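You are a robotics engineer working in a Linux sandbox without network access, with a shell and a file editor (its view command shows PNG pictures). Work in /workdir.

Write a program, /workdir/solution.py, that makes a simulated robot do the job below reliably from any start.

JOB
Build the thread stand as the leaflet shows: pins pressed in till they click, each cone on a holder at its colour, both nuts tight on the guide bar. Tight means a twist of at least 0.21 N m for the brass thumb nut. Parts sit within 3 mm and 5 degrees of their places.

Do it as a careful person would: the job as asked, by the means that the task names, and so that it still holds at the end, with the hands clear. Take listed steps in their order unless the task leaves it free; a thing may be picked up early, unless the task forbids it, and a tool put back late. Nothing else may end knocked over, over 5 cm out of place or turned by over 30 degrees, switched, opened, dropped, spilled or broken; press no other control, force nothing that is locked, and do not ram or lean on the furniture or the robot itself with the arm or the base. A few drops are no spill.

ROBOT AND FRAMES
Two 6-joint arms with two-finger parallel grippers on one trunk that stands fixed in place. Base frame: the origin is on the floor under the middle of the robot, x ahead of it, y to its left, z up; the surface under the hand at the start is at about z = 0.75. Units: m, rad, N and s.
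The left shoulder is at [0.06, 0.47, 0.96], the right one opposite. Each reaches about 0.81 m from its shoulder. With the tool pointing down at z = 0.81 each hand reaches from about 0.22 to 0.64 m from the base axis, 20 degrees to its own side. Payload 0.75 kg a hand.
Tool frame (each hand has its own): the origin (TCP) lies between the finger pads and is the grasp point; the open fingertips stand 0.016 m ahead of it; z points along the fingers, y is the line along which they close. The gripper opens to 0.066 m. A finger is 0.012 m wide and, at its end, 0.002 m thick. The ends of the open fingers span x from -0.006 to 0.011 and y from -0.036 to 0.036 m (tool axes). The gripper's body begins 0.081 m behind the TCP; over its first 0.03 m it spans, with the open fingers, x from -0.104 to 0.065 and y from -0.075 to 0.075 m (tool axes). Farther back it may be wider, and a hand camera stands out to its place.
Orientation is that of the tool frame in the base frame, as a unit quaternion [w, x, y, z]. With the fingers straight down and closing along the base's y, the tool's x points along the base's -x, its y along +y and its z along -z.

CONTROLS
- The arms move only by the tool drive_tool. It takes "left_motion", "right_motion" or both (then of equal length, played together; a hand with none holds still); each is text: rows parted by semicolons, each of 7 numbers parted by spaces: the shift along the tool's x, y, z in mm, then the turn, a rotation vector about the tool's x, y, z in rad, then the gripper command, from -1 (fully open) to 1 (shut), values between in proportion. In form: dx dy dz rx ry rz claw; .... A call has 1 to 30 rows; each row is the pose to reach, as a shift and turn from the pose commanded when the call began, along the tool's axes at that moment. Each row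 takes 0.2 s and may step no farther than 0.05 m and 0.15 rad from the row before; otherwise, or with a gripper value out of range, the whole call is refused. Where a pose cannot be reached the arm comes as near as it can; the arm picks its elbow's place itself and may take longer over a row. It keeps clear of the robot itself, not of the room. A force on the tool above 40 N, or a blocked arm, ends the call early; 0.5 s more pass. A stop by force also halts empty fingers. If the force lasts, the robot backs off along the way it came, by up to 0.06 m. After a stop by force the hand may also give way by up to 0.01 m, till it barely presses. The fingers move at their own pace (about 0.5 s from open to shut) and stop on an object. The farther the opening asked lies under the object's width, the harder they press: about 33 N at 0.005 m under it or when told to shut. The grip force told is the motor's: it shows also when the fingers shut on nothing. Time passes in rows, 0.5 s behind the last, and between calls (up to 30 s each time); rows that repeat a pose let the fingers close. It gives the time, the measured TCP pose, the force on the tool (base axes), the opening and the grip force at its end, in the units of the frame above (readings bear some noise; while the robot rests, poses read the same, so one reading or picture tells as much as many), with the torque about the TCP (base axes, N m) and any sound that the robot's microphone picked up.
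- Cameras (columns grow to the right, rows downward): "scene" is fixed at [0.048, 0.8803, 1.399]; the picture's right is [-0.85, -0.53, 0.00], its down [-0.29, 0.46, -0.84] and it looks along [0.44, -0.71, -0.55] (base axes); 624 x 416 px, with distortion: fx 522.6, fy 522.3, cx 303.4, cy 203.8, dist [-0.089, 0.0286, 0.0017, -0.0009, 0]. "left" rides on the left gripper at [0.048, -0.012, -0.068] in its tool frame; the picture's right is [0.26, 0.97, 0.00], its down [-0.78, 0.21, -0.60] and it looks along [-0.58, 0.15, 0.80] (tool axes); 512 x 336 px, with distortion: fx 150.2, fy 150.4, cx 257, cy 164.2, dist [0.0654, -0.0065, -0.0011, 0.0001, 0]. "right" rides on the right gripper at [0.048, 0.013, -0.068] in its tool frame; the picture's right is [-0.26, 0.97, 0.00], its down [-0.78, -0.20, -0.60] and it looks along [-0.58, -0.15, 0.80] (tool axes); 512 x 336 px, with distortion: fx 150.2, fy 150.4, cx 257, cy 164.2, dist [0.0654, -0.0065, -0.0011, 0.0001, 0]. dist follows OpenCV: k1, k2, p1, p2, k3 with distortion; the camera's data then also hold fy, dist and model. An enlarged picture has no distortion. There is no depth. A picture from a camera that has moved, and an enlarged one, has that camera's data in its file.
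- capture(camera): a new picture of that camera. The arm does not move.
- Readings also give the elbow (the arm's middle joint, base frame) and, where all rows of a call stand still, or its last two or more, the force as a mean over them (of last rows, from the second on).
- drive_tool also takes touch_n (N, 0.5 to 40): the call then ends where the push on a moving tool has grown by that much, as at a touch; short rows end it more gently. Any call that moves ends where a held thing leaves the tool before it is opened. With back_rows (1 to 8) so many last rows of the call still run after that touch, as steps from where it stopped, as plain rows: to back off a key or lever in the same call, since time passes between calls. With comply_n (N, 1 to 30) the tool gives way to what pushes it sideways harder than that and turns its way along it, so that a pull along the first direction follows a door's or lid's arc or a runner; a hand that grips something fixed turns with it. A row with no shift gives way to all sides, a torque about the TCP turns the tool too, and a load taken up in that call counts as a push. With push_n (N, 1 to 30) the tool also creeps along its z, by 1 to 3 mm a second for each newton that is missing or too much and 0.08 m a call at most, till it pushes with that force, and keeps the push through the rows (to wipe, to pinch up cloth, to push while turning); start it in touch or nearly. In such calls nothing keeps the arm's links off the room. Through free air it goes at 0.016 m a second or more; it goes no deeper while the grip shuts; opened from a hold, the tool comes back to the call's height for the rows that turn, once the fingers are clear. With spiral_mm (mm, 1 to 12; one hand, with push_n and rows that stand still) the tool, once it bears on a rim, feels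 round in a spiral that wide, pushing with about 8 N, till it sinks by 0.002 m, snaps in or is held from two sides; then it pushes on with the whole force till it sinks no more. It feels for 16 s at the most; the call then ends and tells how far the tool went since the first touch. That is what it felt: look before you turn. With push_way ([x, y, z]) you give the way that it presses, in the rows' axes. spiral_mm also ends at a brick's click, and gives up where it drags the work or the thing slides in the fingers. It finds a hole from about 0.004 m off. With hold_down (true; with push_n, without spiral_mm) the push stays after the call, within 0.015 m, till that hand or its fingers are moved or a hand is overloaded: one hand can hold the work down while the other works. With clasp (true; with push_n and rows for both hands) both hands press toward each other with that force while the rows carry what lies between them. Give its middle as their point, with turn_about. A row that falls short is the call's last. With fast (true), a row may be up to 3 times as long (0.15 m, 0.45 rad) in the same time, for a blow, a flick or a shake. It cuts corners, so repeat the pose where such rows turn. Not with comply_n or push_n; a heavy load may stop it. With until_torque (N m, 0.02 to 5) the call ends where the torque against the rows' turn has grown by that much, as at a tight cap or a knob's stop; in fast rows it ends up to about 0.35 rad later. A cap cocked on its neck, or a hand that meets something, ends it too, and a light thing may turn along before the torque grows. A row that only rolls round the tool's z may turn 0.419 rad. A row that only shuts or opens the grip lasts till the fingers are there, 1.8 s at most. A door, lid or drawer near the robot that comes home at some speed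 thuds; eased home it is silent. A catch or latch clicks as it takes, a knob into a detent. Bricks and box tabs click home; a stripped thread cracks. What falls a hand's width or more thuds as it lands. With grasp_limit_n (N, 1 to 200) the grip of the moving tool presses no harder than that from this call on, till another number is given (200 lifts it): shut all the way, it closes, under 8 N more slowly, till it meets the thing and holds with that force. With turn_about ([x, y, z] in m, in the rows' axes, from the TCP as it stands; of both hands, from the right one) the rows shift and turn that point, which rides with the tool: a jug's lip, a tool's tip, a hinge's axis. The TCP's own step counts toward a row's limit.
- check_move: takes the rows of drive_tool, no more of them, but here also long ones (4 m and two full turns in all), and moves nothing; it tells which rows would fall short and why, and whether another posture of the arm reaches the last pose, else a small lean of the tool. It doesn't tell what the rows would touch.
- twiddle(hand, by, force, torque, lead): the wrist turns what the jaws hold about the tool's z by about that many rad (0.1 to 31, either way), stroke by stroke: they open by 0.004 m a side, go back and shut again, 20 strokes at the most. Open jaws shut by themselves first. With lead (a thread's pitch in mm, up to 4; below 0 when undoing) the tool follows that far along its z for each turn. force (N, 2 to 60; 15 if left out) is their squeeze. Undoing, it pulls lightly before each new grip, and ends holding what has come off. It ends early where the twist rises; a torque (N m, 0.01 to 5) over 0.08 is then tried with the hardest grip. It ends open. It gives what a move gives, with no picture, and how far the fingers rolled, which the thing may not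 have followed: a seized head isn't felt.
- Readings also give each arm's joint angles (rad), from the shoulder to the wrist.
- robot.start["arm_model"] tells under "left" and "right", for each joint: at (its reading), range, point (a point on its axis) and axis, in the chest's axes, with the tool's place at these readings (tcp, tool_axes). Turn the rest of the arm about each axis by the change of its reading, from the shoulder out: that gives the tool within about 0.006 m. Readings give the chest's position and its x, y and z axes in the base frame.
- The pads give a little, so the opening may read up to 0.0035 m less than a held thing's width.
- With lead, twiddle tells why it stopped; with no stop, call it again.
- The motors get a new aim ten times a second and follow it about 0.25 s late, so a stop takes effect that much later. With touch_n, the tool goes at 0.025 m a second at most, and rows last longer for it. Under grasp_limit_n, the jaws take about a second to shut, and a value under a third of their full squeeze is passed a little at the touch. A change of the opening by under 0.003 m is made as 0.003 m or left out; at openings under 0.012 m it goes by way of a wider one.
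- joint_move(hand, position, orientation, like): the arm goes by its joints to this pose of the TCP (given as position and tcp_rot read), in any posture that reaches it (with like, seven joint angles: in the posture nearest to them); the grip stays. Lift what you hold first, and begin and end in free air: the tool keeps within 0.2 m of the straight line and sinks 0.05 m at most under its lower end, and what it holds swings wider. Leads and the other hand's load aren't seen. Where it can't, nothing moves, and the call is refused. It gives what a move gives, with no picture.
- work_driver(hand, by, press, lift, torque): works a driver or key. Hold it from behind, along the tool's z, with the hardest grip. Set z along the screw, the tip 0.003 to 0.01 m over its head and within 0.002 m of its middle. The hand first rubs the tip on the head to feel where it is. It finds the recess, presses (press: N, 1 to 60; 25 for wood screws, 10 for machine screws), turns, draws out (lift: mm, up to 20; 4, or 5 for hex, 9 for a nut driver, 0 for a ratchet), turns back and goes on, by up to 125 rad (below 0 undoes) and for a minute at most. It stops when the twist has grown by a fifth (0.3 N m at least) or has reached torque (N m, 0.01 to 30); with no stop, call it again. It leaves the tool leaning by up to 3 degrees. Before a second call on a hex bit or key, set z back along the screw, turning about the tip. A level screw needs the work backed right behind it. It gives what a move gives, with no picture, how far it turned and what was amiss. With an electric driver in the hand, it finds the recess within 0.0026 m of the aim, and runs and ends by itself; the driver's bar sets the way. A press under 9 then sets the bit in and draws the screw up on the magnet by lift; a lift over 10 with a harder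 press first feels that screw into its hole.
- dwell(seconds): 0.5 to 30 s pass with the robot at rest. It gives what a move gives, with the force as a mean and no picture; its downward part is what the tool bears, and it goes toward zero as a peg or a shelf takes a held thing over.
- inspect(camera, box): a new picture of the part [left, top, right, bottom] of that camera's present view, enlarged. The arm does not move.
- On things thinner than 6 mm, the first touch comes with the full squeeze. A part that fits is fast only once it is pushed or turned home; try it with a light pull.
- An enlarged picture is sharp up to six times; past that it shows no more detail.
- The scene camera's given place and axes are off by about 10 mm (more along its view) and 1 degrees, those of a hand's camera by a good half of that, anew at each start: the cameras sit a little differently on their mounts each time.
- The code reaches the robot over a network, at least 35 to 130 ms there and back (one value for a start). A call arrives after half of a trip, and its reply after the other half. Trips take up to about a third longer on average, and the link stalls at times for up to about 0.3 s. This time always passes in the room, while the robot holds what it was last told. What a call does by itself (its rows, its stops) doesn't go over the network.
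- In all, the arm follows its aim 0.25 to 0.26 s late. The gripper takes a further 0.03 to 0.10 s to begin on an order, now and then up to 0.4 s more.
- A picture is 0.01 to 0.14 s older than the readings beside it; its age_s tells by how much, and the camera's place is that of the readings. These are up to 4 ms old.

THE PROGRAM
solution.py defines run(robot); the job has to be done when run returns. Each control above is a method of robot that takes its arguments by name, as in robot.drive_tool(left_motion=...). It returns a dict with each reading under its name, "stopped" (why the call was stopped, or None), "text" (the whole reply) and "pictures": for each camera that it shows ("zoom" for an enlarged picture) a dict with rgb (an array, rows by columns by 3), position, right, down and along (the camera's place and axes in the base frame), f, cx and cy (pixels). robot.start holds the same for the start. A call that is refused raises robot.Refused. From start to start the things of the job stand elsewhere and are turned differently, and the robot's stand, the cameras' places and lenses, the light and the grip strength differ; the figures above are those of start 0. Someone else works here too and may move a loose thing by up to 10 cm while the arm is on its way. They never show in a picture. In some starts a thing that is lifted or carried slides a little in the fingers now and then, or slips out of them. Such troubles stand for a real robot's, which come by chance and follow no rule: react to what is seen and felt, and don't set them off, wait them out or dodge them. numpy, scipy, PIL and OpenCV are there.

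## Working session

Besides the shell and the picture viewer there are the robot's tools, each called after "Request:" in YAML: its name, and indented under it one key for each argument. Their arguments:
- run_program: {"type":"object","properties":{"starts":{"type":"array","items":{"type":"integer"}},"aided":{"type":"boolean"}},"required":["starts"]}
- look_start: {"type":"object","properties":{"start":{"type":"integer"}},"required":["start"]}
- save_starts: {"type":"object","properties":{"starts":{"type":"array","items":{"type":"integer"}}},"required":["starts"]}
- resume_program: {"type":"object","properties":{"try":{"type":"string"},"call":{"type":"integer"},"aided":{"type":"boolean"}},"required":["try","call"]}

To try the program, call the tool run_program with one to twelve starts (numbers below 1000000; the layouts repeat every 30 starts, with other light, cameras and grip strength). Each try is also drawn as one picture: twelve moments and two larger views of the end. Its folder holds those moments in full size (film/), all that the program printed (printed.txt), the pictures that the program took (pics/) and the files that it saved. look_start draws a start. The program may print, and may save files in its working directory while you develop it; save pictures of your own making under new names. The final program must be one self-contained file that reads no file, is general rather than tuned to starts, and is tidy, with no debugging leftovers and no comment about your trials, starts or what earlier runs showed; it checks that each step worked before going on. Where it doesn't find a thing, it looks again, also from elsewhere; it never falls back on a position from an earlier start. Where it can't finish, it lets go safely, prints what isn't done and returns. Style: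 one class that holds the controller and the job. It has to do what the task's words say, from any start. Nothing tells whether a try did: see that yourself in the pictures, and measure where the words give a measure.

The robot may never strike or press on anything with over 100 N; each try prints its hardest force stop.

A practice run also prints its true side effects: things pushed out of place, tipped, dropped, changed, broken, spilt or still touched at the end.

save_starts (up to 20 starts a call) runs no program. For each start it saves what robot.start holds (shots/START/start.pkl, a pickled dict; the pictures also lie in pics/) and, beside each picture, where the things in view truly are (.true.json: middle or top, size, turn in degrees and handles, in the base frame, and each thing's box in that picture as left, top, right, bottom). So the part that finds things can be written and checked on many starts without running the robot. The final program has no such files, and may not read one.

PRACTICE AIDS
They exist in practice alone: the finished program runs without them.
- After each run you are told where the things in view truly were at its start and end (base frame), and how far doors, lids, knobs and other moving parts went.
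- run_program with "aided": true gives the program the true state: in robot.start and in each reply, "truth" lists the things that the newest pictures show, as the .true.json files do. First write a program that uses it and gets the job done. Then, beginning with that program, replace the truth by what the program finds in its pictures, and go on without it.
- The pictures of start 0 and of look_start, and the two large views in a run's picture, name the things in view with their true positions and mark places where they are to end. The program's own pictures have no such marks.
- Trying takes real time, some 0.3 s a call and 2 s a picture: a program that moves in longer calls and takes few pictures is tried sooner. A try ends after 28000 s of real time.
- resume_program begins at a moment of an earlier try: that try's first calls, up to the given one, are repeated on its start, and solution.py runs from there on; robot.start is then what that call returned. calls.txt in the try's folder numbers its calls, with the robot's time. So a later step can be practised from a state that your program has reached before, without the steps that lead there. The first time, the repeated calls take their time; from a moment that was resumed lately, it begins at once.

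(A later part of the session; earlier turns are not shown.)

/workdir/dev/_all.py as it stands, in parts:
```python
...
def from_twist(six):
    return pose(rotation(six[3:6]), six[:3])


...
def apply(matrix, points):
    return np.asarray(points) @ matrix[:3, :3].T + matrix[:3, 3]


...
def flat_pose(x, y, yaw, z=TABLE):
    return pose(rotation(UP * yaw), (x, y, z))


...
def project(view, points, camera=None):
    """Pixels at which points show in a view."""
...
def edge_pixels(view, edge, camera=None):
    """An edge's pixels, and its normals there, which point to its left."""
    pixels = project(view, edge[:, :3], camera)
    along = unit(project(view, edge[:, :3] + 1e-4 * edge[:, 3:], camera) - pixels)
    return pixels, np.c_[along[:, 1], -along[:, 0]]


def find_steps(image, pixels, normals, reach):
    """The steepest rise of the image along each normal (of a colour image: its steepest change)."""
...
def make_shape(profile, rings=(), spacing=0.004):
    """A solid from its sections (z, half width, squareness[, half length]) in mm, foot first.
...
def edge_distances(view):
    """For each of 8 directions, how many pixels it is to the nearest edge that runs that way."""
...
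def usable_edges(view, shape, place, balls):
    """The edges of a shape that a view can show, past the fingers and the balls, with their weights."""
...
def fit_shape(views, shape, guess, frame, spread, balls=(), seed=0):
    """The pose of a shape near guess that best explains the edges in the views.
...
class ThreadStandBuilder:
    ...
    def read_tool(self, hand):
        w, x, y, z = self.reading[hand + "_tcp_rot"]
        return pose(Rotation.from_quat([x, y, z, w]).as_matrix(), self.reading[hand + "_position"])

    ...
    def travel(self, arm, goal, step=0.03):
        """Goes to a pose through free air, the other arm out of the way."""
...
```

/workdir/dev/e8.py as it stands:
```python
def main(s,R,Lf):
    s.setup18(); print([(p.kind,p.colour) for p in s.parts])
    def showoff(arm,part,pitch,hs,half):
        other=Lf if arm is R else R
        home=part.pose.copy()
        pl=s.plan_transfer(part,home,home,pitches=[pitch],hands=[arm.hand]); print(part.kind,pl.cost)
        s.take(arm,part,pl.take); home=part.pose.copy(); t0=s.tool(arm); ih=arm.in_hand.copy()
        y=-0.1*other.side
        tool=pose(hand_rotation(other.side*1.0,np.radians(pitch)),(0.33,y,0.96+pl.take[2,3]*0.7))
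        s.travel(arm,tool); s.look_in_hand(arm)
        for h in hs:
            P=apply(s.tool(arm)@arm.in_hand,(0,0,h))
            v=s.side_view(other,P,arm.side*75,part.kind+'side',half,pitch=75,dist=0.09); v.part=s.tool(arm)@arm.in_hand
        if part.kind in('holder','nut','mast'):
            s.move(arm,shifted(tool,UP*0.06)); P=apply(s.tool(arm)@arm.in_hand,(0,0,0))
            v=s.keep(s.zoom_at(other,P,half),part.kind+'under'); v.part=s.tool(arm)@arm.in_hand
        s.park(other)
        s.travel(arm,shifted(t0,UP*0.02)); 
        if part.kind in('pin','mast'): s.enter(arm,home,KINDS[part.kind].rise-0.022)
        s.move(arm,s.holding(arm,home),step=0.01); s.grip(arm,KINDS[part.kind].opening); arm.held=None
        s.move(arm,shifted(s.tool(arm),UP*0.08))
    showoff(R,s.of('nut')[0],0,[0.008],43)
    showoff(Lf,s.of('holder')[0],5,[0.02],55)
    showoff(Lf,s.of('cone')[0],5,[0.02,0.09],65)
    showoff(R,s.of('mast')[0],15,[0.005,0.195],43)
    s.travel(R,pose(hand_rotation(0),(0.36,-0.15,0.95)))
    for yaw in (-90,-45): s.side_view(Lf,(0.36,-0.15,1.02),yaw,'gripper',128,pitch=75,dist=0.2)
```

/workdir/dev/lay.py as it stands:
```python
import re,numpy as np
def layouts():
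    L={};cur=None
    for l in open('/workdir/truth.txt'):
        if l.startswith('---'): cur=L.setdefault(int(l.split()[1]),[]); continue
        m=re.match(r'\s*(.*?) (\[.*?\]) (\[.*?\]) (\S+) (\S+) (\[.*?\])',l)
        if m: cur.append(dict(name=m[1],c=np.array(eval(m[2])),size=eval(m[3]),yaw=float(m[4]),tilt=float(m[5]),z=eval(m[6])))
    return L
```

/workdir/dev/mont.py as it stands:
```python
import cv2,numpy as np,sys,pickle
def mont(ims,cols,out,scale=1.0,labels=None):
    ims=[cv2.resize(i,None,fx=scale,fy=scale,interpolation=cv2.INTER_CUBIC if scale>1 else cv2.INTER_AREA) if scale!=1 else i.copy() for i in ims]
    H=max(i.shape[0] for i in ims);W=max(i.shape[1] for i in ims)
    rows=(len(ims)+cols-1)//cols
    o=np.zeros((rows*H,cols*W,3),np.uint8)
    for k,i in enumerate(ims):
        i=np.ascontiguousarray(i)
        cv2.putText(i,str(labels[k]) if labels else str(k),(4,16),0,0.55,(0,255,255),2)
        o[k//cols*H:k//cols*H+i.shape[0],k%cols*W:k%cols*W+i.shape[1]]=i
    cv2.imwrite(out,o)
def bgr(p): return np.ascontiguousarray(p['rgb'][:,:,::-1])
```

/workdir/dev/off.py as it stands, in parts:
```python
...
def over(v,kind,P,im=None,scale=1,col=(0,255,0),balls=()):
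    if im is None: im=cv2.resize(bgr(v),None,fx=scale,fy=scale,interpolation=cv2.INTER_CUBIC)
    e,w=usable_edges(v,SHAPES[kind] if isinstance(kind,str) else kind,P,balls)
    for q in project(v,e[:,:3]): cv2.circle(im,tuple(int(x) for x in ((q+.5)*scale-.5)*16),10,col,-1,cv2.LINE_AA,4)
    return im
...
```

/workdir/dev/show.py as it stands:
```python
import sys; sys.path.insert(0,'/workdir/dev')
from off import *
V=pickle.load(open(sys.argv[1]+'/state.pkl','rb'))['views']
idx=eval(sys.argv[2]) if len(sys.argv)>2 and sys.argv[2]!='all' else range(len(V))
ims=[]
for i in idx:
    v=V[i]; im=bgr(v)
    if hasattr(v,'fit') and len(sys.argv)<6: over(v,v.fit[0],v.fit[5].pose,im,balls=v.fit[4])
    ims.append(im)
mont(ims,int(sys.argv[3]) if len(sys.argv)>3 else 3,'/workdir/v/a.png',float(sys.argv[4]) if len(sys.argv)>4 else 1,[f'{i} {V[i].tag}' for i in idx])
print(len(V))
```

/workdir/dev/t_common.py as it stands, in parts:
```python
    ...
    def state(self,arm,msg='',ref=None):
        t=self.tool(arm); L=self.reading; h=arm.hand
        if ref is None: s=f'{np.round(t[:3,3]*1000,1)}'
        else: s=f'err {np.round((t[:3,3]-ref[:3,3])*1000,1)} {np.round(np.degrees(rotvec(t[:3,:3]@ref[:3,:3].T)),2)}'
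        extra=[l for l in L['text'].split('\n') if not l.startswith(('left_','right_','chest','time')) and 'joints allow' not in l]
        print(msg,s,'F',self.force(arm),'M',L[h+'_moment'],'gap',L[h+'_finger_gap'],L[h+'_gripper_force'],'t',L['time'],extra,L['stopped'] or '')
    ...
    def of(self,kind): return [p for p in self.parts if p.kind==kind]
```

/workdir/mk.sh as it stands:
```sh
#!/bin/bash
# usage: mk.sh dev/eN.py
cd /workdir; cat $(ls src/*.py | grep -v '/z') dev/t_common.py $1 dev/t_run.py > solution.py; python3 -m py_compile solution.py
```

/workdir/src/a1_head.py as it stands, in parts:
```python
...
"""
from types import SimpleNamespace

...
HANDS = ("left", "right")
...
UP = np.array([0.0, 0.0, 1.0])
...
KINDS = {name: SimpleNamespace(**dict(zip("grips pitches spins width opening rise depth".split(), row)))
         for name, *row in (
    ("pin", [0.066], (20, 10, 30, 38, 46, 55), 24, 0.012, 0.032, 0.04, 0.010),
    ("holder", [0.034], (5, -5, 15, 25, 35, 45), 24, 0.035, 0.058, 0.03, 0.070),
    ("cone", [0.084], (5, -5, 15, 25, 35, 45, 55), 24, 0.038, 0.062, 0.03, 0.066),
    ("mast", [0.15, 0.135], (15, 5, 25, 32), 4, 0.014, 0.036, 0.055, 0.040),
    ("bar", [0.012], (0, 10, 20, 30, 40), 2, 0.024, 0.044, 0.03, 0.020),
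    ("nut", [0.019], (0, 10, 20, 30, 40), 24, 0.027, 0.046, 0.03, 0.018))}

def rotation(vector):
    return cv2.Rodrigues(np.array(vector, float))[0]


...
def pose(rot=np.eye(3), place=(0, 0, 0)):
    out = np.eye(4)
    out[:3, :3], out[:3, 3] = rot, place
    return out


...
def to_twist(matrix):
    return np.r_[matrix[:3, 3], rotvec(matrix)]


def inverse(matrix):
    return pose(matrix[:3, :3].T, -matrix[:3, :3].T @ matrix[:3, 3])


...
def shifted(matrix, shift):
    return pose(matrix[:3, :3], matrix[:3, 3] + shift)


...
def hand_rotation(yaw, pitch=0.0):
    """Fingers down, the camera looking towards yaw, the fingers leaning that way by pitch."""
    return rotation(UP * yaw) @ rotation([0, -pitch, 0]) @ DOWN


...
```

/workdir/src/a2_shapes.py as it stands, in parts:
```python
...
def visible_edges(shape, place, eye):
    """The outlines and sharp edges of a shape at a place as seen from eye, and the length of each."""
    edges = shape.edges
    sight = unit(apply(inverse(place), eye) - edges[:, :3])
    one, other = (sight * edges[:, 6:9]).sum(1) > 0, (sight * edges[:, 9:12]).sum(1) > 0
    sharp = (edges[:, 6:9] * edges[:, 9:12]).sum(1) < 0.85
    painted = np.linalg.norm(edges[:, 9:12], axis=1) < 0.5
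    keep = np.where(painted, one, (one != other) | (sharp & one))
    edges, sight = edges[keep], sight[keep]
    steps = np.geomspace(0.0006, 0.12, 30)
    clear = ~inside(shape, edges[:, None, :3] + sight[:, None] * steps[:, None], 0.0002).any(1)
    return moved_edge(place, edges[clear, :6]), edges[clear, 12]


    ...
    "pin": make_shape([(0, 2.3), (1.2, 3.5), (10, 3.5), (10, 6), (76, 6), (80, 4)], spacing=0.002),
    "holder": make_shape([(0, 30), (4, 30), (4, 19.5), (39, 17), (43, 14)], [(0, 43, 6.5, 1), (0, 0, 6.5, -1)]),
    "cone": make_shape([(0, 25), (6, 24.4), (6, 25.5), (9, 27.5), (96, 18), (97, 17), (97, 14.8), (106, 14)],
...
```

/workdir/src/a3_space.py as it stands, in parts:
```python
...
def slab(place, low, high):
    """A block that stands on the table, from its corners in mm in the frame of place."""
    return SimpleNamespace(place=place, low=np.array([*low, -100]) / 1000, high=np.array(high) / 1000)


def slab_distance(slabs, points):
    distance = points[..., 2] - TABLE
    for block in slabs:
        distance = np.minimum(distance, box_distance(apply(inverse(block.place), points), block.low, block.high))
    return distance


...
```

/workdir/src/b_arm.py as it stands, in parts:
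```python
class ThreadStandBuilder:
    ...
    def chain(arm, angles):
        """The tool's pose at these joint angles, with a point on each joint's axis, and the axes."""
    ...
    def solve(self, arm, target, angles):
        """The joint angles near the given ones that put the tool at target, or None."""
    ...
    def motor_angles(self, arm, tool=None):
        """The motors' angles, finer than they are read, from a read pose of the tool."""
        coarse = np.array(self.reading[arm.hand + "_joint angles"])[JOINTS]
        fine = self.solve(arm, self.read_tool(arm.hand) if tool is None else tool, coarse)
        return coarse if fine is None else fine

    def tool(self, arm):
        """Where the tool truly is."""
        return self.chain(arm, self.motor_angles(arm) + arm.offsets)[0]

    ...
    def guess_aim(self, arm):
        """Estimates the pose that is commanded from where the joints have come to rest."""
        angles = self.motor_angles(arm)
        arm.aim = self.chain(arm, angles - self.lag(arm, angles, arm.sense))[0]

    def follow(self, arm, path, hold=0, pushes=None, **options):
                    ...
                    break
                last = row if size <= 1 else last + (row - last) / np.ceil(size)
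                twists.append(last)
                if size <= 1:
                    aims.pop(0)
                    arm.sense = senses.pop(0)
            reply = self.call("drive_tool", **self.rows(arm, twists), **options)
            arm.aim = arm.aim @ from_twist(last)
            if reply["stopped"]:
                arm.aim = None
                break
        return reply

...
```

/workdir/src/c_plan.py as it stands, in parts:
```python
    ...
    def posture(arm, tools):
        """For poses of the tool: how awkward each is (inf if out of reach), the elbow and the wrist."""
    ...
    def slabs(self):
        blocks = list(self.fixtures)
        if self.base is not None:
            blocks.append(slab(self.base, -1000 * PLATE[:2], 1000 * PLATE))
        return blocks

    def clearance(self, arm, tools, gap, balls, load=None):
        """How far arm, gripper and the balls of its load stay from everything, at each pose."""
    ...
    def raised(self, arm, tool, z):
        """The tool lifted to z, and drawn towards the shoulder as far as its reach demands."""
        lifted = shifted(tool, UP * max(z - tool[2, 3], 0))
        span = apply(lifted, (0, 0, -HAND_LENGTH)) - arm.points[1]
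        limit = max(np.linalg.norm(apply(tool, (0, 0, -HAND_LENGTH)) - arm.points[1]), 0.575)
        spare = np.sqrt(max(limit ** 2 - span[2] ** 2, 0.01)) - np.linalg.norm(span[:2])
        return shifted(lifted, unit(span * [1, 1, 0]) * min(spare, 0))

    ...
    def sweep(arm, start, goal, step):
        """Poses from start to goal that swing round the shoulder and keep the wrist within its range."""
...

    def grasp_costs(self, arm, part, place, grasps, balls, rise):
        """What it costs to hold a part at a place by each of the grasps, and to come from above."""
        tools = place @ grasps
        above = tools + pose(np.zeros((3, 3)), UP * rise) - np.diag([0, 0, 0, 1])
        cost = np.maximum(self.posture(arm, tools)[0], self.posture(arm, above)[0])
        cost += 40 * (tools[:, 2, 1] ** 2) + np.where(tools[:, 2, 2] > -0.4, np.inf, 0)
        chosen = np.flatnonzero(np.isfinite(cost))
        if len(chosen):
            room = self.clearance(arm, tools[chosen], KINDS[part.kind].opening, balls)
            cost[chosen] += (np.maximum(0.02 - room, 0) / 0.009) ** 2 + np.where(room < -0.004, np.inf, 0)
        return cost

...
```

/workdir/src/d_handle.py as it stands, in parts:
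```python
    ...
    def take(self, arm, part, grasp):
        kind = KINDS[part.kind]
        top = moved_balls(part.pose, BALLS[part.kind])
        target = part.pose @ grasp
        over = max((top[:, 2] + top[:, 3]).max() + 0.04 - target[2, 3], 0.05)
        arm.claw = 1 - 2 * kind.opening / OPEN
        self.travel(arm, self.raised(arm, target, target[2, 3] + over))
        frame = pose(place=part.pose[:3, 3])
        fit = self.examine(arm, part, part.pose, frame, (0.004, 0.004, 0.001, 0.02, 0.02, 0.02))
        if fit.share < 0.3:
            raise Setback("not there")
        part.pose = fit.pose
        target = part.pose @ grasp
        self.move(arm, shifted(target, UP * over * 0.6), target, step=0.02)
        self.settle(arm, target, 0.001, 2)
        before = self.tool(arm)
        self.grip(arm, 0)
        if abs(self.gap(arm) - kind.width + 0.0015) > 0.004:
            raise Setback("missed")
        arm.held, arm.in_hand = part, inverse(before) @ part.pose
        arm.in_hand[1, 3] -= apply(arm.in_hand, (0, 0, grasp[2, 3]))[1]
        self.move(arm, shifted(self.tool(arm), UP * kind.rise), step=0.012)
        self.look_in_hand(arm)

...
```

View /workdir/v/a.png

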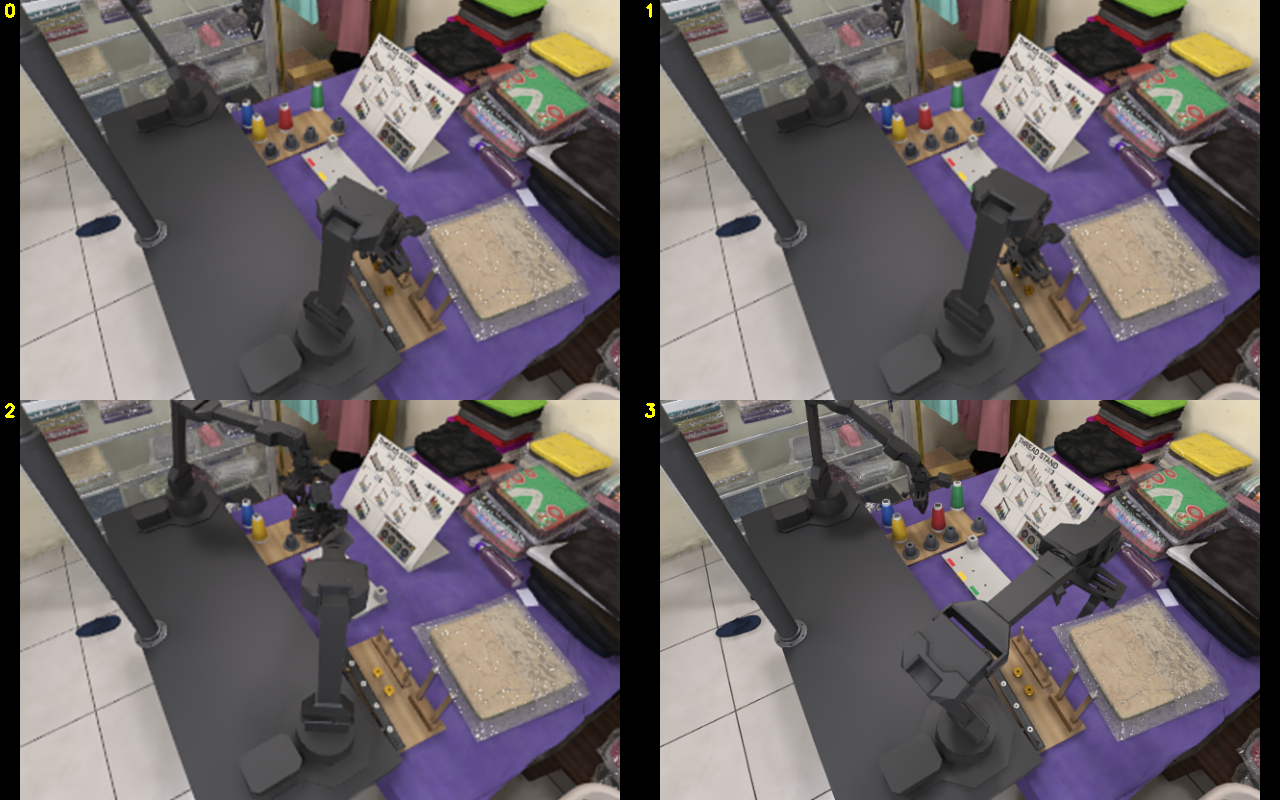

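```bash
cd /workdir; sed -i 's/"nut": make_shape(.*/"nut": make_shape([(0, 8), (6, 8), (8, 13.5), (17, 13.5), (18, 12.6)], [(0, 18, 3.3, 1), (0, 0, 3.3, -1)], 0.002),/; s/sum(1) < 0.85/sum(1) < 0.78/; s/(39, 17), (43, 14)/(38.5, 17), (43, 14)/' src/a2_shapes.py; sed -i 's/("nut", \[0.019\]/("nut", [0.021]/; s/24, 0.035, 0.058/24, 0.034, 0.058/' src/a1_head.py
python3 - <<'E'
s=open('/workdir/dev/e8.py').read()
s=s.replace("    showoff(R,s.of('nut')[0],0,[0.008],43)\n    showoff(Lf,s.of('holder')[0],5,[0.02],55)\n","""    import re
    def probe(arm,y):
        cur=s.read_tool(arm.hand)
        for pitch in (0,20):
          for yaw in (0,45,90,135,-45,-90):
            o=[]
            for z in (0.775,0.80,0.83,0.86,0.89):
                Rm=hand_rotation(np.radians(yaw),np.radians(pitch))
                rows=[to_twist(inverse(cur)@pose(Rm,p)) for p in [(0.36,y,1.0),(0.36,y,z)]+[(x,y,z) for x in np.arange(0.32,0.13,-0.01)]]
                t=s.robot.check_move(**s.rows(arm,rows))['text']
                m=re.search(r'row (\\d+)',t); o.append((round(0.32-0.01*(int(m[1])-3),2),'body' in t) if m else None)
            print(y,'pitch',pitch,'yaw',yaw,o)
        print(t)
    s.travel(R,pose(hand_rotation(0),(0.36,-0.2,1.0))); probe(R,-0.2); 
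    R.claw=-0.33; s.travel(R,pose(hand_rotation(0),(0.36,-0.45,1.05))); probe(R,-0.45)
""").replace("showoff(Lf,s.of('cone')[0],5","showoff(Lf,s.of('cone')[1],5")
s='VERBOSE=("fit",)\n'+s
open('/workdir/dev/e9.py','w').write('\n'+s)
E
./mk.sh dev/e9.py
```

```text
(no output)
```

Request:
run_program:
  starts: [18]
  aided: true

```text
start 18: the program ran to its end; ended at 22 s after 133 calls; force stops 0; side effects: ts yellow is still touched; picture: runs/016_start18/film.png
truly, at the start (base frame, m): thread stand base middle [0.391, -0.046, 0.778], turned -89.0 degrees; cone holder middle [0.24, 0.175, 0.779], turned -90.0 degrees; red thread cone middle [0.347, 0.267, 0.811], turned -46.0 degrees; cone holder middle [0.32, 0.175, 0.779], turned -90.0 degrees; yellow thread cone middle [0.24, 0.265, 0.811], turned -90.0 degrees; cone holder middle [0.4, 0.175, 0.779], turned -90.0 degrees; green thread cone middle [0.516, 0.321, 0.807], turned 74.0 degrees; cone holder middle [0.517, 0.168, 0.779], turned -2.0 degrees; blue thread cone middle [0.244, 0.367, 0.803], turned 16.0 degrees; square mast middle [0.323, -0.5, 0.861], turned -96.0 degrees; square mast middle [0.317, -0.563, 0.861], turned -96.0 degrees; thread guide bar middle [0.224, -0.425, 0.772], turned -96.0 degrees; spool pin middle [0.343, -0.305, 0.8], turned -96.0 degrees; spool pin middle [0.339, -0.349, 0.8], turned -96.0 degrees; spool pin middle [0.334, -0.394, 0.8], turned -96.0 degrees; spool pin middle [0.329, -0.439, 0.8], turned -96.0 degrees
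truly, at the end (base frame, m): thread stand base middle [0.391, -0.046, 0.778], turned -89.0 degrees; cone holder middle [0.24, 0.175, 0.779], turned -90.0 degrees; red thread cone middle [0.347, 0.267, 0.811], turned -46.0 degrees; cone holder middle [0.32, 0.175, 0.779], turned -90.0 degrees; yellow thread cone middle [0.241, 0.265, 0.811], turned -90.0 degrees; cone holder middle [0.4, 0.175, 0.779], turned -90.0 degrees; green thread cone middle [0.516, 0.321, 0.807], turned 74.0 degrees; cone holder middle [0.517, 0.168, 0.779], turned -2.0 degrees; blue thread cone middle [0.244, 0.367, 0.803], turned 16.0 degrees; square mast middle [0.323, -0.5, 0.861], turned -96.0 degrees; square mast middle [0.317, -0.563, 0.861], turned -96.0 degrees; thread guide bar middle [0.224, -0.425, 0.772], turned -96.0 degrees; spool pin middle [0.343, -0.305, 0.8], turned -96.0 degrees; spool pin middle [0.339, -0.349, 0.8], turned -96.0 degrees; spool pin middle [0.334, -0.394, 0.8], turned -96.0 degrees; spool pin middle [0.329, -0.439, 0.8], turned -96.0 degrees
rue), (0.18, True), None, None]
-0.2 pitch 20 yaw 45 [(0.24, True), (0.23, True), (0.2, True), None, None]
-0.2 pitch 20 yaw 90 [(0.23, True), (0.22, True), (0.21, True), None, None]
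-0.2 pitch 20 yaw 135 [(0.21, True), (0.21, True), (0.2, True), None, None]
-0.2 pitch 20 yaw -45 [(0.24, True), (0.23, True), (0.21, True), None, None]
-0.2 pitch 20 yaw -90 [(0.23, True), (0.22, True), (0.21, True), None, None]
every row is in reach
-0.45 pitch 0 yaw 0 [(0.22, True), (0.22, True), (0.2, True), (0.17, True), (0.17, True)]
-0.45 pitch 0 yaw 45 [(0.22, True), (0.21, True), (0.21, True), (0.19, True), (0.18, True)]
-0.45 pitch 0 yaw 90 [(0.24, True), (0.23, True), (0.21, True), (0.19, True), (0.18, True)]
-0.45 pitch 0 yaw 135 [(0.23, True), (0.22, True), (0.21, True), (0.19, True), (0.17, True)]
-0.45 pitch 0 yaw -45 [(0.23, True), (0.22, True), (0.21, True), (0.19, True), (0.18, True)]
-0.45 pitch 0 yaw -90 [(0.24, True), (0.23, True), (0.21, True), (0.19, True), (0.18, True)]
-0.45 pitch 20 yaw 0 [(0.26, True), (0.25, True), (0.24, True), (0.21, True), (0.19, True)]
-0.45 pitch 20 yaw 45 [(0.25, True), (0.24, True), (0.23, True), (0.21, True), (0.18, True)]
-0.45 pitch 20 yaw 90 [(0.24, True), (0.24, True), (0.22, True), (0.2, True), (0.18, True)]
-0.45 pitch 20 yaw 135 [(0.21, True), (0.21, True), (0.2, True), (0.19, True), (0.18, True)]
-0.45 pitch 20 yaw -45 [(0.24, True), (0.24, True), (0.23, True), (0.21, True), (0.19, True)]
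-0.45 pitch 20 yaw -90 [(0.23, True), (0.23, True), (0.21, True), (0.19, True), (0.18, True)]
right hand would fall short: row 17, 18, 19, 20, 21 (row 17: the arm would meet the robot's body; short by 0.011 m and 0.0 rad; no clear posture reaches the last pose from here)
cone 0.0009932752102506256
   #0 fit cone [238.  262.8 756.3] ax [0.8 1. ] yaw 0.0 sh 0.62 n 111 st 2.1 d [0.1 0.2 0.2] [0.1 0.1 1.1] moved [-2.  -2.2 -1.7]
Traceback (most recent call last):
  File "solution.py", line 1070, in run
    try: main(s,s.arms['right'],s.arms['left'])
         ~~~~^^^^^^^^^^^^^^^^^^^^^^^^^^^^^^^^^^
  File "solution.py", line 1041, in main
    showoff(Lf,s.of('cone')[1],5,[0.02,0.09],65)
    ~~~~~~~^^^^^^^^^^^^^^^^^^^^^^^^^^^^^^^^^^^^^
  File "solution.py", line 1011, in showoff
    s.take(arm,part,pl.take); home=part.pose.copy(); t0=s.tool(arm); ih=arm.in_hand.copy()
    ~~~~~~^^^^^^^^^^^^^^^^^^
  File "solution.py", line 886, in take
    raise Setback("missed")
<run_path>.Setback: missed

wall 29.948494911193848 cpu 1.205560188 sim 21.9
```

```bash
cd /workdir; head -10 runs/016_start18/printed.txt | cut -c1-150; tail -3 runs/016_start18/calls.txt | cut -c1-200; python3 dev/show.py runs/016_start18 all 1 1.3
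```

```text
[('holder', 'cone'), ('cone', 'red'), ('holder', 'cone'), ('cone', 'yellow'), ('holder', 'cone'), ('cone', 'green'), ('holder', 'cone'), ('cone', 'blu
-0.2 pitch 0 yaw 0 [(0.19, True), (0.18, True), (0.18, True), None, None]
-0.2 pitch 0 yaw 45 [(0.23, True), (0.22, True), (0.2, True), None, None]
-0.2 pitch 0 yaw 90 [(0.23, True), (0.22, True), (0.21, True), None, None]
-0.2 pitch 0 yaw 135 [(0.23, True), (0.22, True), (0.2, True), None, None]
-0.2 pitch 0 yaw -45 [(0.23, True), (0.22, True), (0.2, True), None, None]
-0.2 pitch 0 yaw -90 [(0.23, True), (0.22, True), (0.21, True), None, None]
-0.2 pitch 20 yaw 0 [(0.25, True), (0.2, True), (0.18, True), None, None]
-0.2 pitch 20 yaw 45 [(0.24, True), (0.23, True), (0.2, True), None, None]
-0.2 pitch 20 yaw 90 [(0.23, True), (0.22, True), (0.21, True), None, None]
131 19.8 s drive_tool
132 20.5 s drive_tool
133 21.9 s drive_tool
1
```

View /workdir/v/a.png

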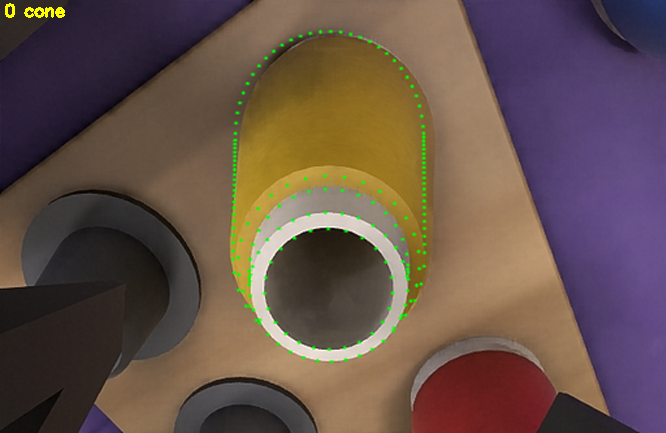

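```bash
cd /workdir; python3 - <<'E'
s=open('src/c_plan.py').read()
i=s.index("    def grasp_costs(")
s=s[:i]+'''    def tool_costs(self, arm, tools, gap, balls, rise):
        """What it costs to bring the tool down by rise to each of these poses."""
        above = tools.copy()
        above[:, 2, 3] += rise
        cost = np.maximum(self.posture(arm, tools)[0], self.posture(arm, above)[0])
        cost += 12 * tools[:, 2, 1] ** 2 + np.where(tools[:, 2, 2] > -0.4, np.inf, 0)
        chosen = np.flatnonzero(np.isfinite(cost))
        if len(chosen):
            room = self.clearance(arm, tools[chosen], gap, balls)
            cost[chosen] += (np.maximum(0.018 - room, 0) / 0.009) ** 2 + np.where(room < -0.006, np.inf, 0)
        return cost

    def clear_of_robot(self, arm, tool):
        """Asks the robot whether it would bring the tool this near to its own body."""
        if tool[0, 3] > 0.32:
            return True
        if arm.aim is None:
            self.guess_aim(arm)
        angles, rows = self.motor_angles(arm) + arm.offsets, []
        high = self.raised(arm, tool, 1.0)
        for target in (*self.sweep(arm, self.tool(arm), high, 0.1), shifted(tool, (-0.003, 0, -0.003))):
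            angles = self.solve(arm, target, angles)
            if angles is None:
                return True
            rows.append(to_twist(inverse(arm.aim) @ self.chain(arm, angles - arm.offsets)[0]))
        return "robot's body" not in self.robot.check_move(**self.rows(arm, rows[::-4][::-1][:-1] + rows[-2:]))["text"]

    def transfers(self, part, origin, goal, pitches=None, hands=HANDS, finished=False):
        """For each arm and lean of the fingers, the costs of all turns at origin and at goal."""
        kind, balls, options = KINDS[part.kind], self.balls([part], finished), []
        spins = np.arange(kind.spins) * 2 * np.pi / kind.spins
        rolls = (0, -0.2, 0.2) if part.kind == "bar" else (0,)
        for hand, height, pitch, roll in product(hands, kind.grips, pitches or kind.pitches, rolls):
            arm, lean = self.arms[hand], rotation([roll, 0, 0])
            grasps = np.array([pose(hand_rotation(spin, np.radians(pitch)) @ lean, UP * height) for spin in spins])
            effort = ((pitch - kind.pitches[0]) / 26) ** 2 + 0.5 * kind.grips.index(height)
            take = effort + self.tool_costs(arm, origin @ grasps, kind.opening, balls, kind.rise)
            if np.isfinite(take).any():
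                put = self.tool_costs(arm, goal @ grasps, kind.opening, balls, kind.depth + 0.015)
                options.append(SimpleNamespace(arm=arm, grasps=grasps, spins=spins, take=take, put=put))
        return options

    def plan_transfer(self, part, origin, goal, confirm=True, **limits):
        """The cheapest way for one arm to take a part from origin to goal."""
        options = self.transfers(part, origin, goal, **limits)
        for _ in range(25 if options else 0):
            best = min(options, key=lambda option: option.take.min() + option.put.min())
            take, put = best.take.argmin(), best.put.argmin()
            cost = best.take[take] + best.put[put]
            if np.isinf(cost):
                break
            if confirm and not self.clear_of_robot(best.arm, origin @ best.grasps[take]):
                best.take[take] = np.inf
            elif confirm and not self.clear_of_robot(best.arm, goal @ best.grasps[put]):
                best.put[put] = np.inf
            else:
                return SimpleNamespace(cost=cost, arm=best.arm, grasp=best.grasps[take],
                                       spin=best.spins[put] - best.spins[take])
        return SimpleNamespace(cost=np.inf)
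'''
s=s.replace("        blocks = list(self.fixtures)\n","        blocks = ROBOT_BODY + self.fixtures\n")
open('src/c_plan.py','w').write(s)
s=open('src/a3_space.py').read()
s=s.replace('''def slab_distance(''','''ROBOT_BODY = [slab(pose(), (-300, -600), (160, 600, 828)), slab(pose(), (-50, -570), (145, -370, 875)),
              slab(pose(), (-50, 370), (145, 570, 875))]


def slab_distance(''')
open('src/a3_space.py','w').write(s)
s=open('src/a1_head.py').read()
s=s.replace("from types import","from itertools import product\nfrom types import")
s=s.replace("2, 0.024, 0.044,","2, 0.024, 0.036,")
open('src/a1_head.py','w').write(s)
s=open('src/b_arm.py').read()
s=s.replace('''            if reply["stopped"]:
''','''            if reply["stopped"] or "out of reach" in reply["text"]:
''')
open('src/b_arm.py','w').write(s)
s=open('src/d_handle.py').read()
s=s.replace("0.0015) > 0.004","0.0015) > 0.008")
open('src/d_handle.py','w').write(s)
s=open('dev/e8.py').read()
s=s.replace("    showoff(R,s.of('nut')[0],0,[0.008],43)\n    showoff(Lf,s.of('holder')[0],5,[0.02],55)\n","").replace("showoff(Lf,s.of('cone')[0],5","showoff(Lf,s.of('cone')[1],5").replace('pl.take','pl.grasp')
open('dev/e9.py','w').write('\nVERBOSE=("fit","grip")\n'+s)
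E
./mk.sh dev/e9.py
```

```text
(no output)
```

Request:
run_program:
  starts: [18]
  aided: true

```text
start 18: the program ran to its end; ended at 113 s after 65 calls; force stops 0; side effects: none; picture: runs/017_start18/film.png
truly, at the start (base frame, m): thread stand base middle [0.391, -0.046, 0.778], turned -89.0 degrees; cone holder middle [0.24, 0.175, 0.779], turned -90.0 degrees; red thread cone middle [0.347, 0.267, 0.811], turned -46.0 degrees; cone holder middle [0.32, 0.175, 0.779], turned -90.0 degrees; yellow thread cone middle [0.24, 0.265, 0.811], turned -90.0 degrees; cone holder middle [0.4, 0.175, 0.779], turned -90.0 degrees; green thread cone middle [0.516, 0.321, 0.807], turned 74.0 degrees; cone holder middle [0.517, 0.168, 0.779], turned -2.0 degrees; blue thread cone middle [0.244, 0.367, 0.803], turned 16.0 degrees; square mast middle [0.323, -0.5, 0.861], turned -96.0 degrees; square mast middle [0.317, -0.563, 0.861], turned -96.0 degrees; thread guide bar middle [0.224, -0.425, 0.772], turned -96.0 degrees; spool pin middle [0.343, -0.305, 0.8], turned -96.0 degrees; spool pin middle [0.339, -0.349, 0.8], turned -96.0 degrees; spool pin middle [0.334, -0.394, 0.8], turned -96.0 degrees; spool pin middle [0.329, -0.439, 0.8], turned -96.0 degrees
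truly, at the end (base frame, m): thread stand base middle [0.391, -0.046, 0.778], turned -89.0 degrees; cone holder middle [0.24, 0.175, 0.779], turned -90.0 degrees; red thread cone middle [0.347, 0.267, 0.811], turned -46.0 degrees; cone holder middle [0.32, 0.175, 0.779], turned -90.0 degrees; yellow thread cone middle [0.24, 0.265, 0.811], turned -90.0 degrees; cone holder middle [0.4, 0.175, 0.779], turned -90.0 degrees; green thread cone middle [0.516, 0.321, 0.807], turned 74.0 degrees; cone holder middle [0.517, 0.168, 0.779], turned -2.0 degrees; blue thread cone middle [0.244, 0.367, 0.803], turned 16.0 degrees; square mast middle [0.32, -0.537, 0.886], turned -98.0 degrees; square mast middle [0.316, -0.567, 0.861], turned -96.0 degrees; thread guide bar middle [0.224, -0.425, 0.772], turned -96.0 degrees; spool pin middle [0.343, -0.305, 0.8], turned -96.0 degrees; spool pin middle [0.339, -0.349, 0.8], turned -96.0 degrees; spool pin middle [0.334, -0.394, 0.8], turned -96.0 degrees; spool pin middle [0.329, -0.439, 0.8], turned -96.0 degrees
[('holder', 'cone'), ('cone', 'red'), ('holder', 'cone'), ('cone', 'yellow'), ('holder', 'cone'), ('cone', 'green'), ('holder', 'cone'), ('cone', 'blue'), ('mast', 'square'), ('mast', 'square'), ('bar', 'thread'), ('pin', 'spool'), ('pin', 'spool'), ('pin', 'spool'), ('pin', 'spool'), ('nut', ''), ('nut', '')]
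cone 0.0009932752102506256
   #0 fit cone [238.6 264.1 756.6] ax [0.5 0.4] yaw 0.1 sh 0.66 n 116 st 1.6 d [0.1 0.1 0.2] [0.1 0.1 1.1] moved [-1.4 -0.9 -1.4]
   grip [238.5 265.6 840.1] F [ 3.2  -3.54 -0.39] M [0.25, 0.05, 0.0] gap 0.0433 32.9 t 10.0 [] 
   #1 fit cone [236.6 266.4 787.3] ax [0.4 0.8] yaw 0.1 sh 0.72 n 98 st 1.5 d [0.1 0.  0.1] [0.1 0.1 0.8] moved [ 1.1 -0.1  1.2]
   #2 fit cone [331.3 100.  935.2] ax [-0.2  0.3] yaw -12.3 sh 0.63 n 86 st 0.5 d [0.1 0.  0.1] [0.1 0.1 0.8] moved [ 0.2 -0.5  0.1]
   grip [238.8 264.5 840. ] F [ 0.11 -0.16  0.18] M [0.04, 0.14, 0.06] gap 0.0623 0.0 t 35.6 [] 
mast 0.6361356484552322
   #5 fit mast [ 324.6 -505.6  759. ] ax [-0.2  1. ] yaw -96.7 sh 0.78 n 142 st 2.1 d [0.1 0.2 0.5] [0.1 0.  0.4] moved [ 1.6 -5.6  1. ]
   grip [ 323.8 -503.2  908. ] F [2.27 0.2  2.97] M [-0.04, 0.14, -0.01] gap 0.0131 32.3 t 49.2 [] 
   #6 fit mast [ 325.4 -502.5  814. ] ax [-0.5 -0.9] yaw -97.8 sh 0.99 n 110 st 2.5 d [0.5 0.1 0.9] [0.1 0.2 0.2] moved [ 0.6  3.9 -0.8]
   #7 fit mast [ 325.8 -104.7  914.8] ax [1.5 2.1] yaw 56.2 sh 0.98 n 114 st 1.1 d [0.6 0.1 0.9] [0.1 0.2 0.2] moved [-1.  -1.6 -0.4]
   #11 fit mast [ 323.6 -508.7  804.3] ax [-0.1  1.6] yaw -96.9 sh 0.98 n 114 st 1.5 d [0.6 0.1 0.9] [0.1 0.2 0.3] moved [ 0.2 -2.6 -0.5]
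   grip [ 324.  -502.2  909.8] F [0.13 0.52 5.93] M [-0.04, 0.08, -0.03] gap 0.0357 0.1 t 92.8 [] 
wall 119.9698121547699 cpu 2.41942046 sim 112.7
```

```bash
cd /workdir; python3 dev/show.py runs/017_start18 all 4 0.8
```

```text
14
```

View /workdir/v/a.png

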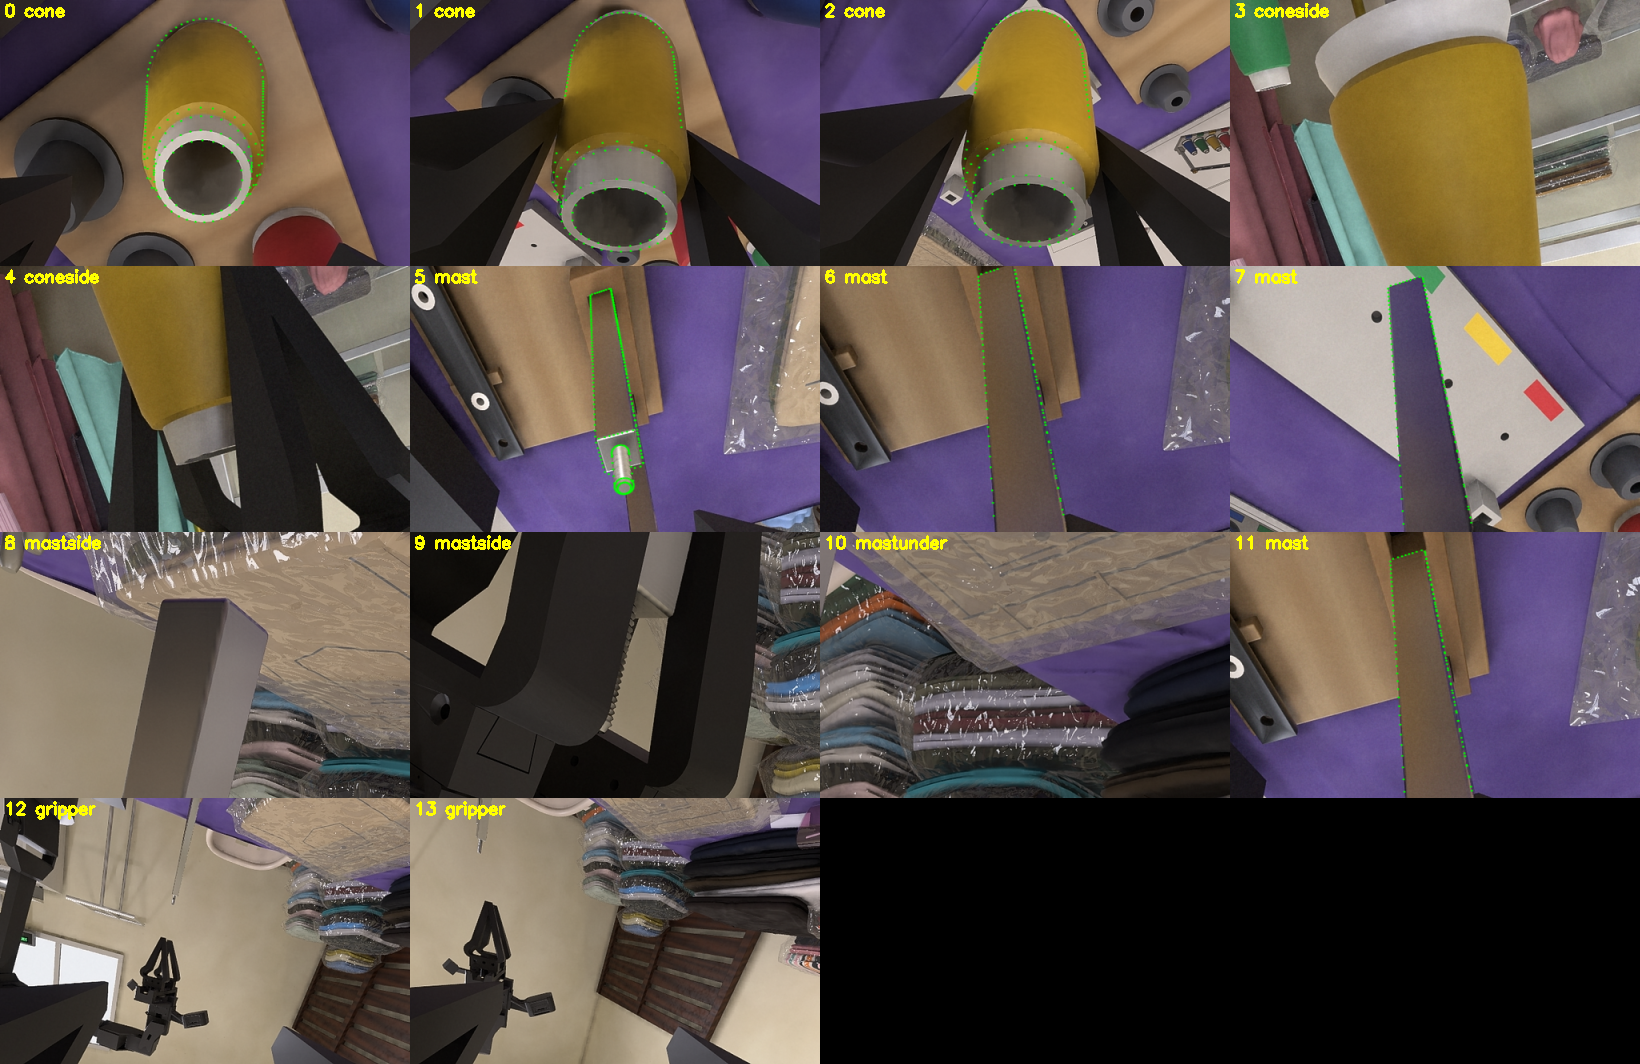

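```bash
cd /workdir; cat > dev/shapefit.py <<'E'
from off import *
from scipy.spatial import cKDTree
def shapefit(build,th,items,sig=1.0,iters=(6,4,3,2,2)):
    """items: list of (view,pose guess)"""
    th=np.array(th,float); th0=th.copy(); P=[p for v,p in items]; n=len(th)
    for r in iters:
        sh=build(th); D=[build(th+0.002*d) for d in np.eye(n)]
        A=[];b=[]
        for k,(v,_) in enumerate(items):
            P[k]=fit_shape([v],sh,P[k],P[k],(.001,.001,.001,.01,.01,.01)).pose if r==iters[0] else P[k]
            e,w=usable_edges(v,sh,P[k],()); px,nr=edge_pixels(v,e); q,st=find_steps(v.rgb,px,nr,r); edge_distances(v)
            loc=apply(inverse(P[k]),e[:,:3]); m=((q-px)*nr).sum(1); J=np.zeros((len(e),n+6*len(items)))
            for j,d in enumerate(D):
                J[:,j]=((project(v,apply(P[k],d.edges[cKDTree(d.edges[:,:3]).query(loc)[1],:3]))-px)*nr).sum(1)/0.002
            J[:,:n][abs(J[:,:n])>60]=0
            for j in range(6): J[:,n+6*k+j]=((project(v,apply(P[k]@from_twist(np.eye(6)[j]*1e-5),loc))-px)*nr).sum(1)*100*(1 if j<3 else 10)
            ww=np.sqrt(w*(st>3*v.noise)/(1+(m/(0.5*r))**2)); A.append(J*ww[:,None]); b.append(m*ww)
        A=np.vstack(A);b=np.concatenate(b); pr=np.r_[np.full(n,1/sig**2),np.full(6*len(items),1.0)]
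        x=np.linalg.solve(A.T@A+np.diag(pr),A.T@b-pr*np.r_[th-th0,np.zeros(6*len(items))])
        th+=x[:n]
        for k in range(len(items)): P[k]=P[k]@from_twist(x[n+6*k:n+6*k+6]*[.001,.001,.001,.01,.01,.01])
    print(np.round(th,2)); return build(th),P
def load(r): 
    V=pickle.load(open(f'/workdir/runs/{r}/state.pkl','rb'))['views']
    for v in V: v.rgb=v.rgb.astype(np.float32)
    return V
E
cat > dev/f3.py <<'E'
from shapefit import *
A=load('017_start18'); W=load('013_start18'); B=load('015_start18'); V=load('010_start18')
ims=[]
def show(sh,P,items):
    for p,(v,_) in zip(P,items): ims.append(over(v,sh,p))
items=[(A[i],A[i].fit[5].pose) for i in (0,1)]+[(A[i],A[i].part) for i in (3,4)]+[(W[i],flat_pose(0.345,0.268,0,0.758)) for i in (16,17)]
def cone(t): return make_shape([(0,t[0]),(t[1],t[2]),(t[3],t[4]),(t[5],t[6]),(t[7],t[8]),(t[9],t[10]),(106,t[11])],[(0,106,t[12],1)])
sh,P=shapefit(cone,[27.5,10,25.5,12,26.5,22,26.5,95,18.3,97,15,14,11.3],items,2.0,(8,8,6,4,3,2,2)); show(sh,P,items)
items=[(B[i],B[i].fit[5].pose) for i in (5,6)]+[(B[i],B[i].part) for i in (8,9)]+[(W[13],flat_pose(0.5152,0.1702,0,0.759)),(W[14],flat_pose(0.399,0.176,0,0.758))]
def holder(t): return make_shape([(0,30),(t[0],30),(t[0],t[1]),(t[2],t[3]),(43,t[4])],[(0,43,t[5],1),(0,0,t[5],-1)])
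sh,P=shapefit(holder,[4,19.5,39,17,14,6.5],items); show(sh,P,items[:4])
items=[(B[i],shifted(B[i].fit[5].pose,-UP*.002)) for i in (0,1)]+[(B[i],shifted(B[i].part,-UP*.002)) for i in (3,4)]
def nut(t): return make_shape([(0,t[0]),(t[1],t[0]),(t[2],t[3]),(t[4],t[3]),(t[5],t[6])],[(0,t[5],t[7],1),(0,0,t[7],-1)],0.002)
sh,P=shapefit(nut,[8,6,8,13.5,17,18,12.6,3.3],items); show(sh,P[2:],items[2:])
mont(ims,4,'/workdir/v/a.png',0.8)
E
cd dev; python3 f3.py
```

```text
[26.68 10.1  26.86 14.78 27.58 23.3  26.98 95.73 18.47 95.81 14.94 13.83 11.34]
[ 3.98 19.77 39.85 16.59 14.01  6.42]
[ 8.03  5.2   7.59 13.74 16.44 17.49 12.72  3.33]
```

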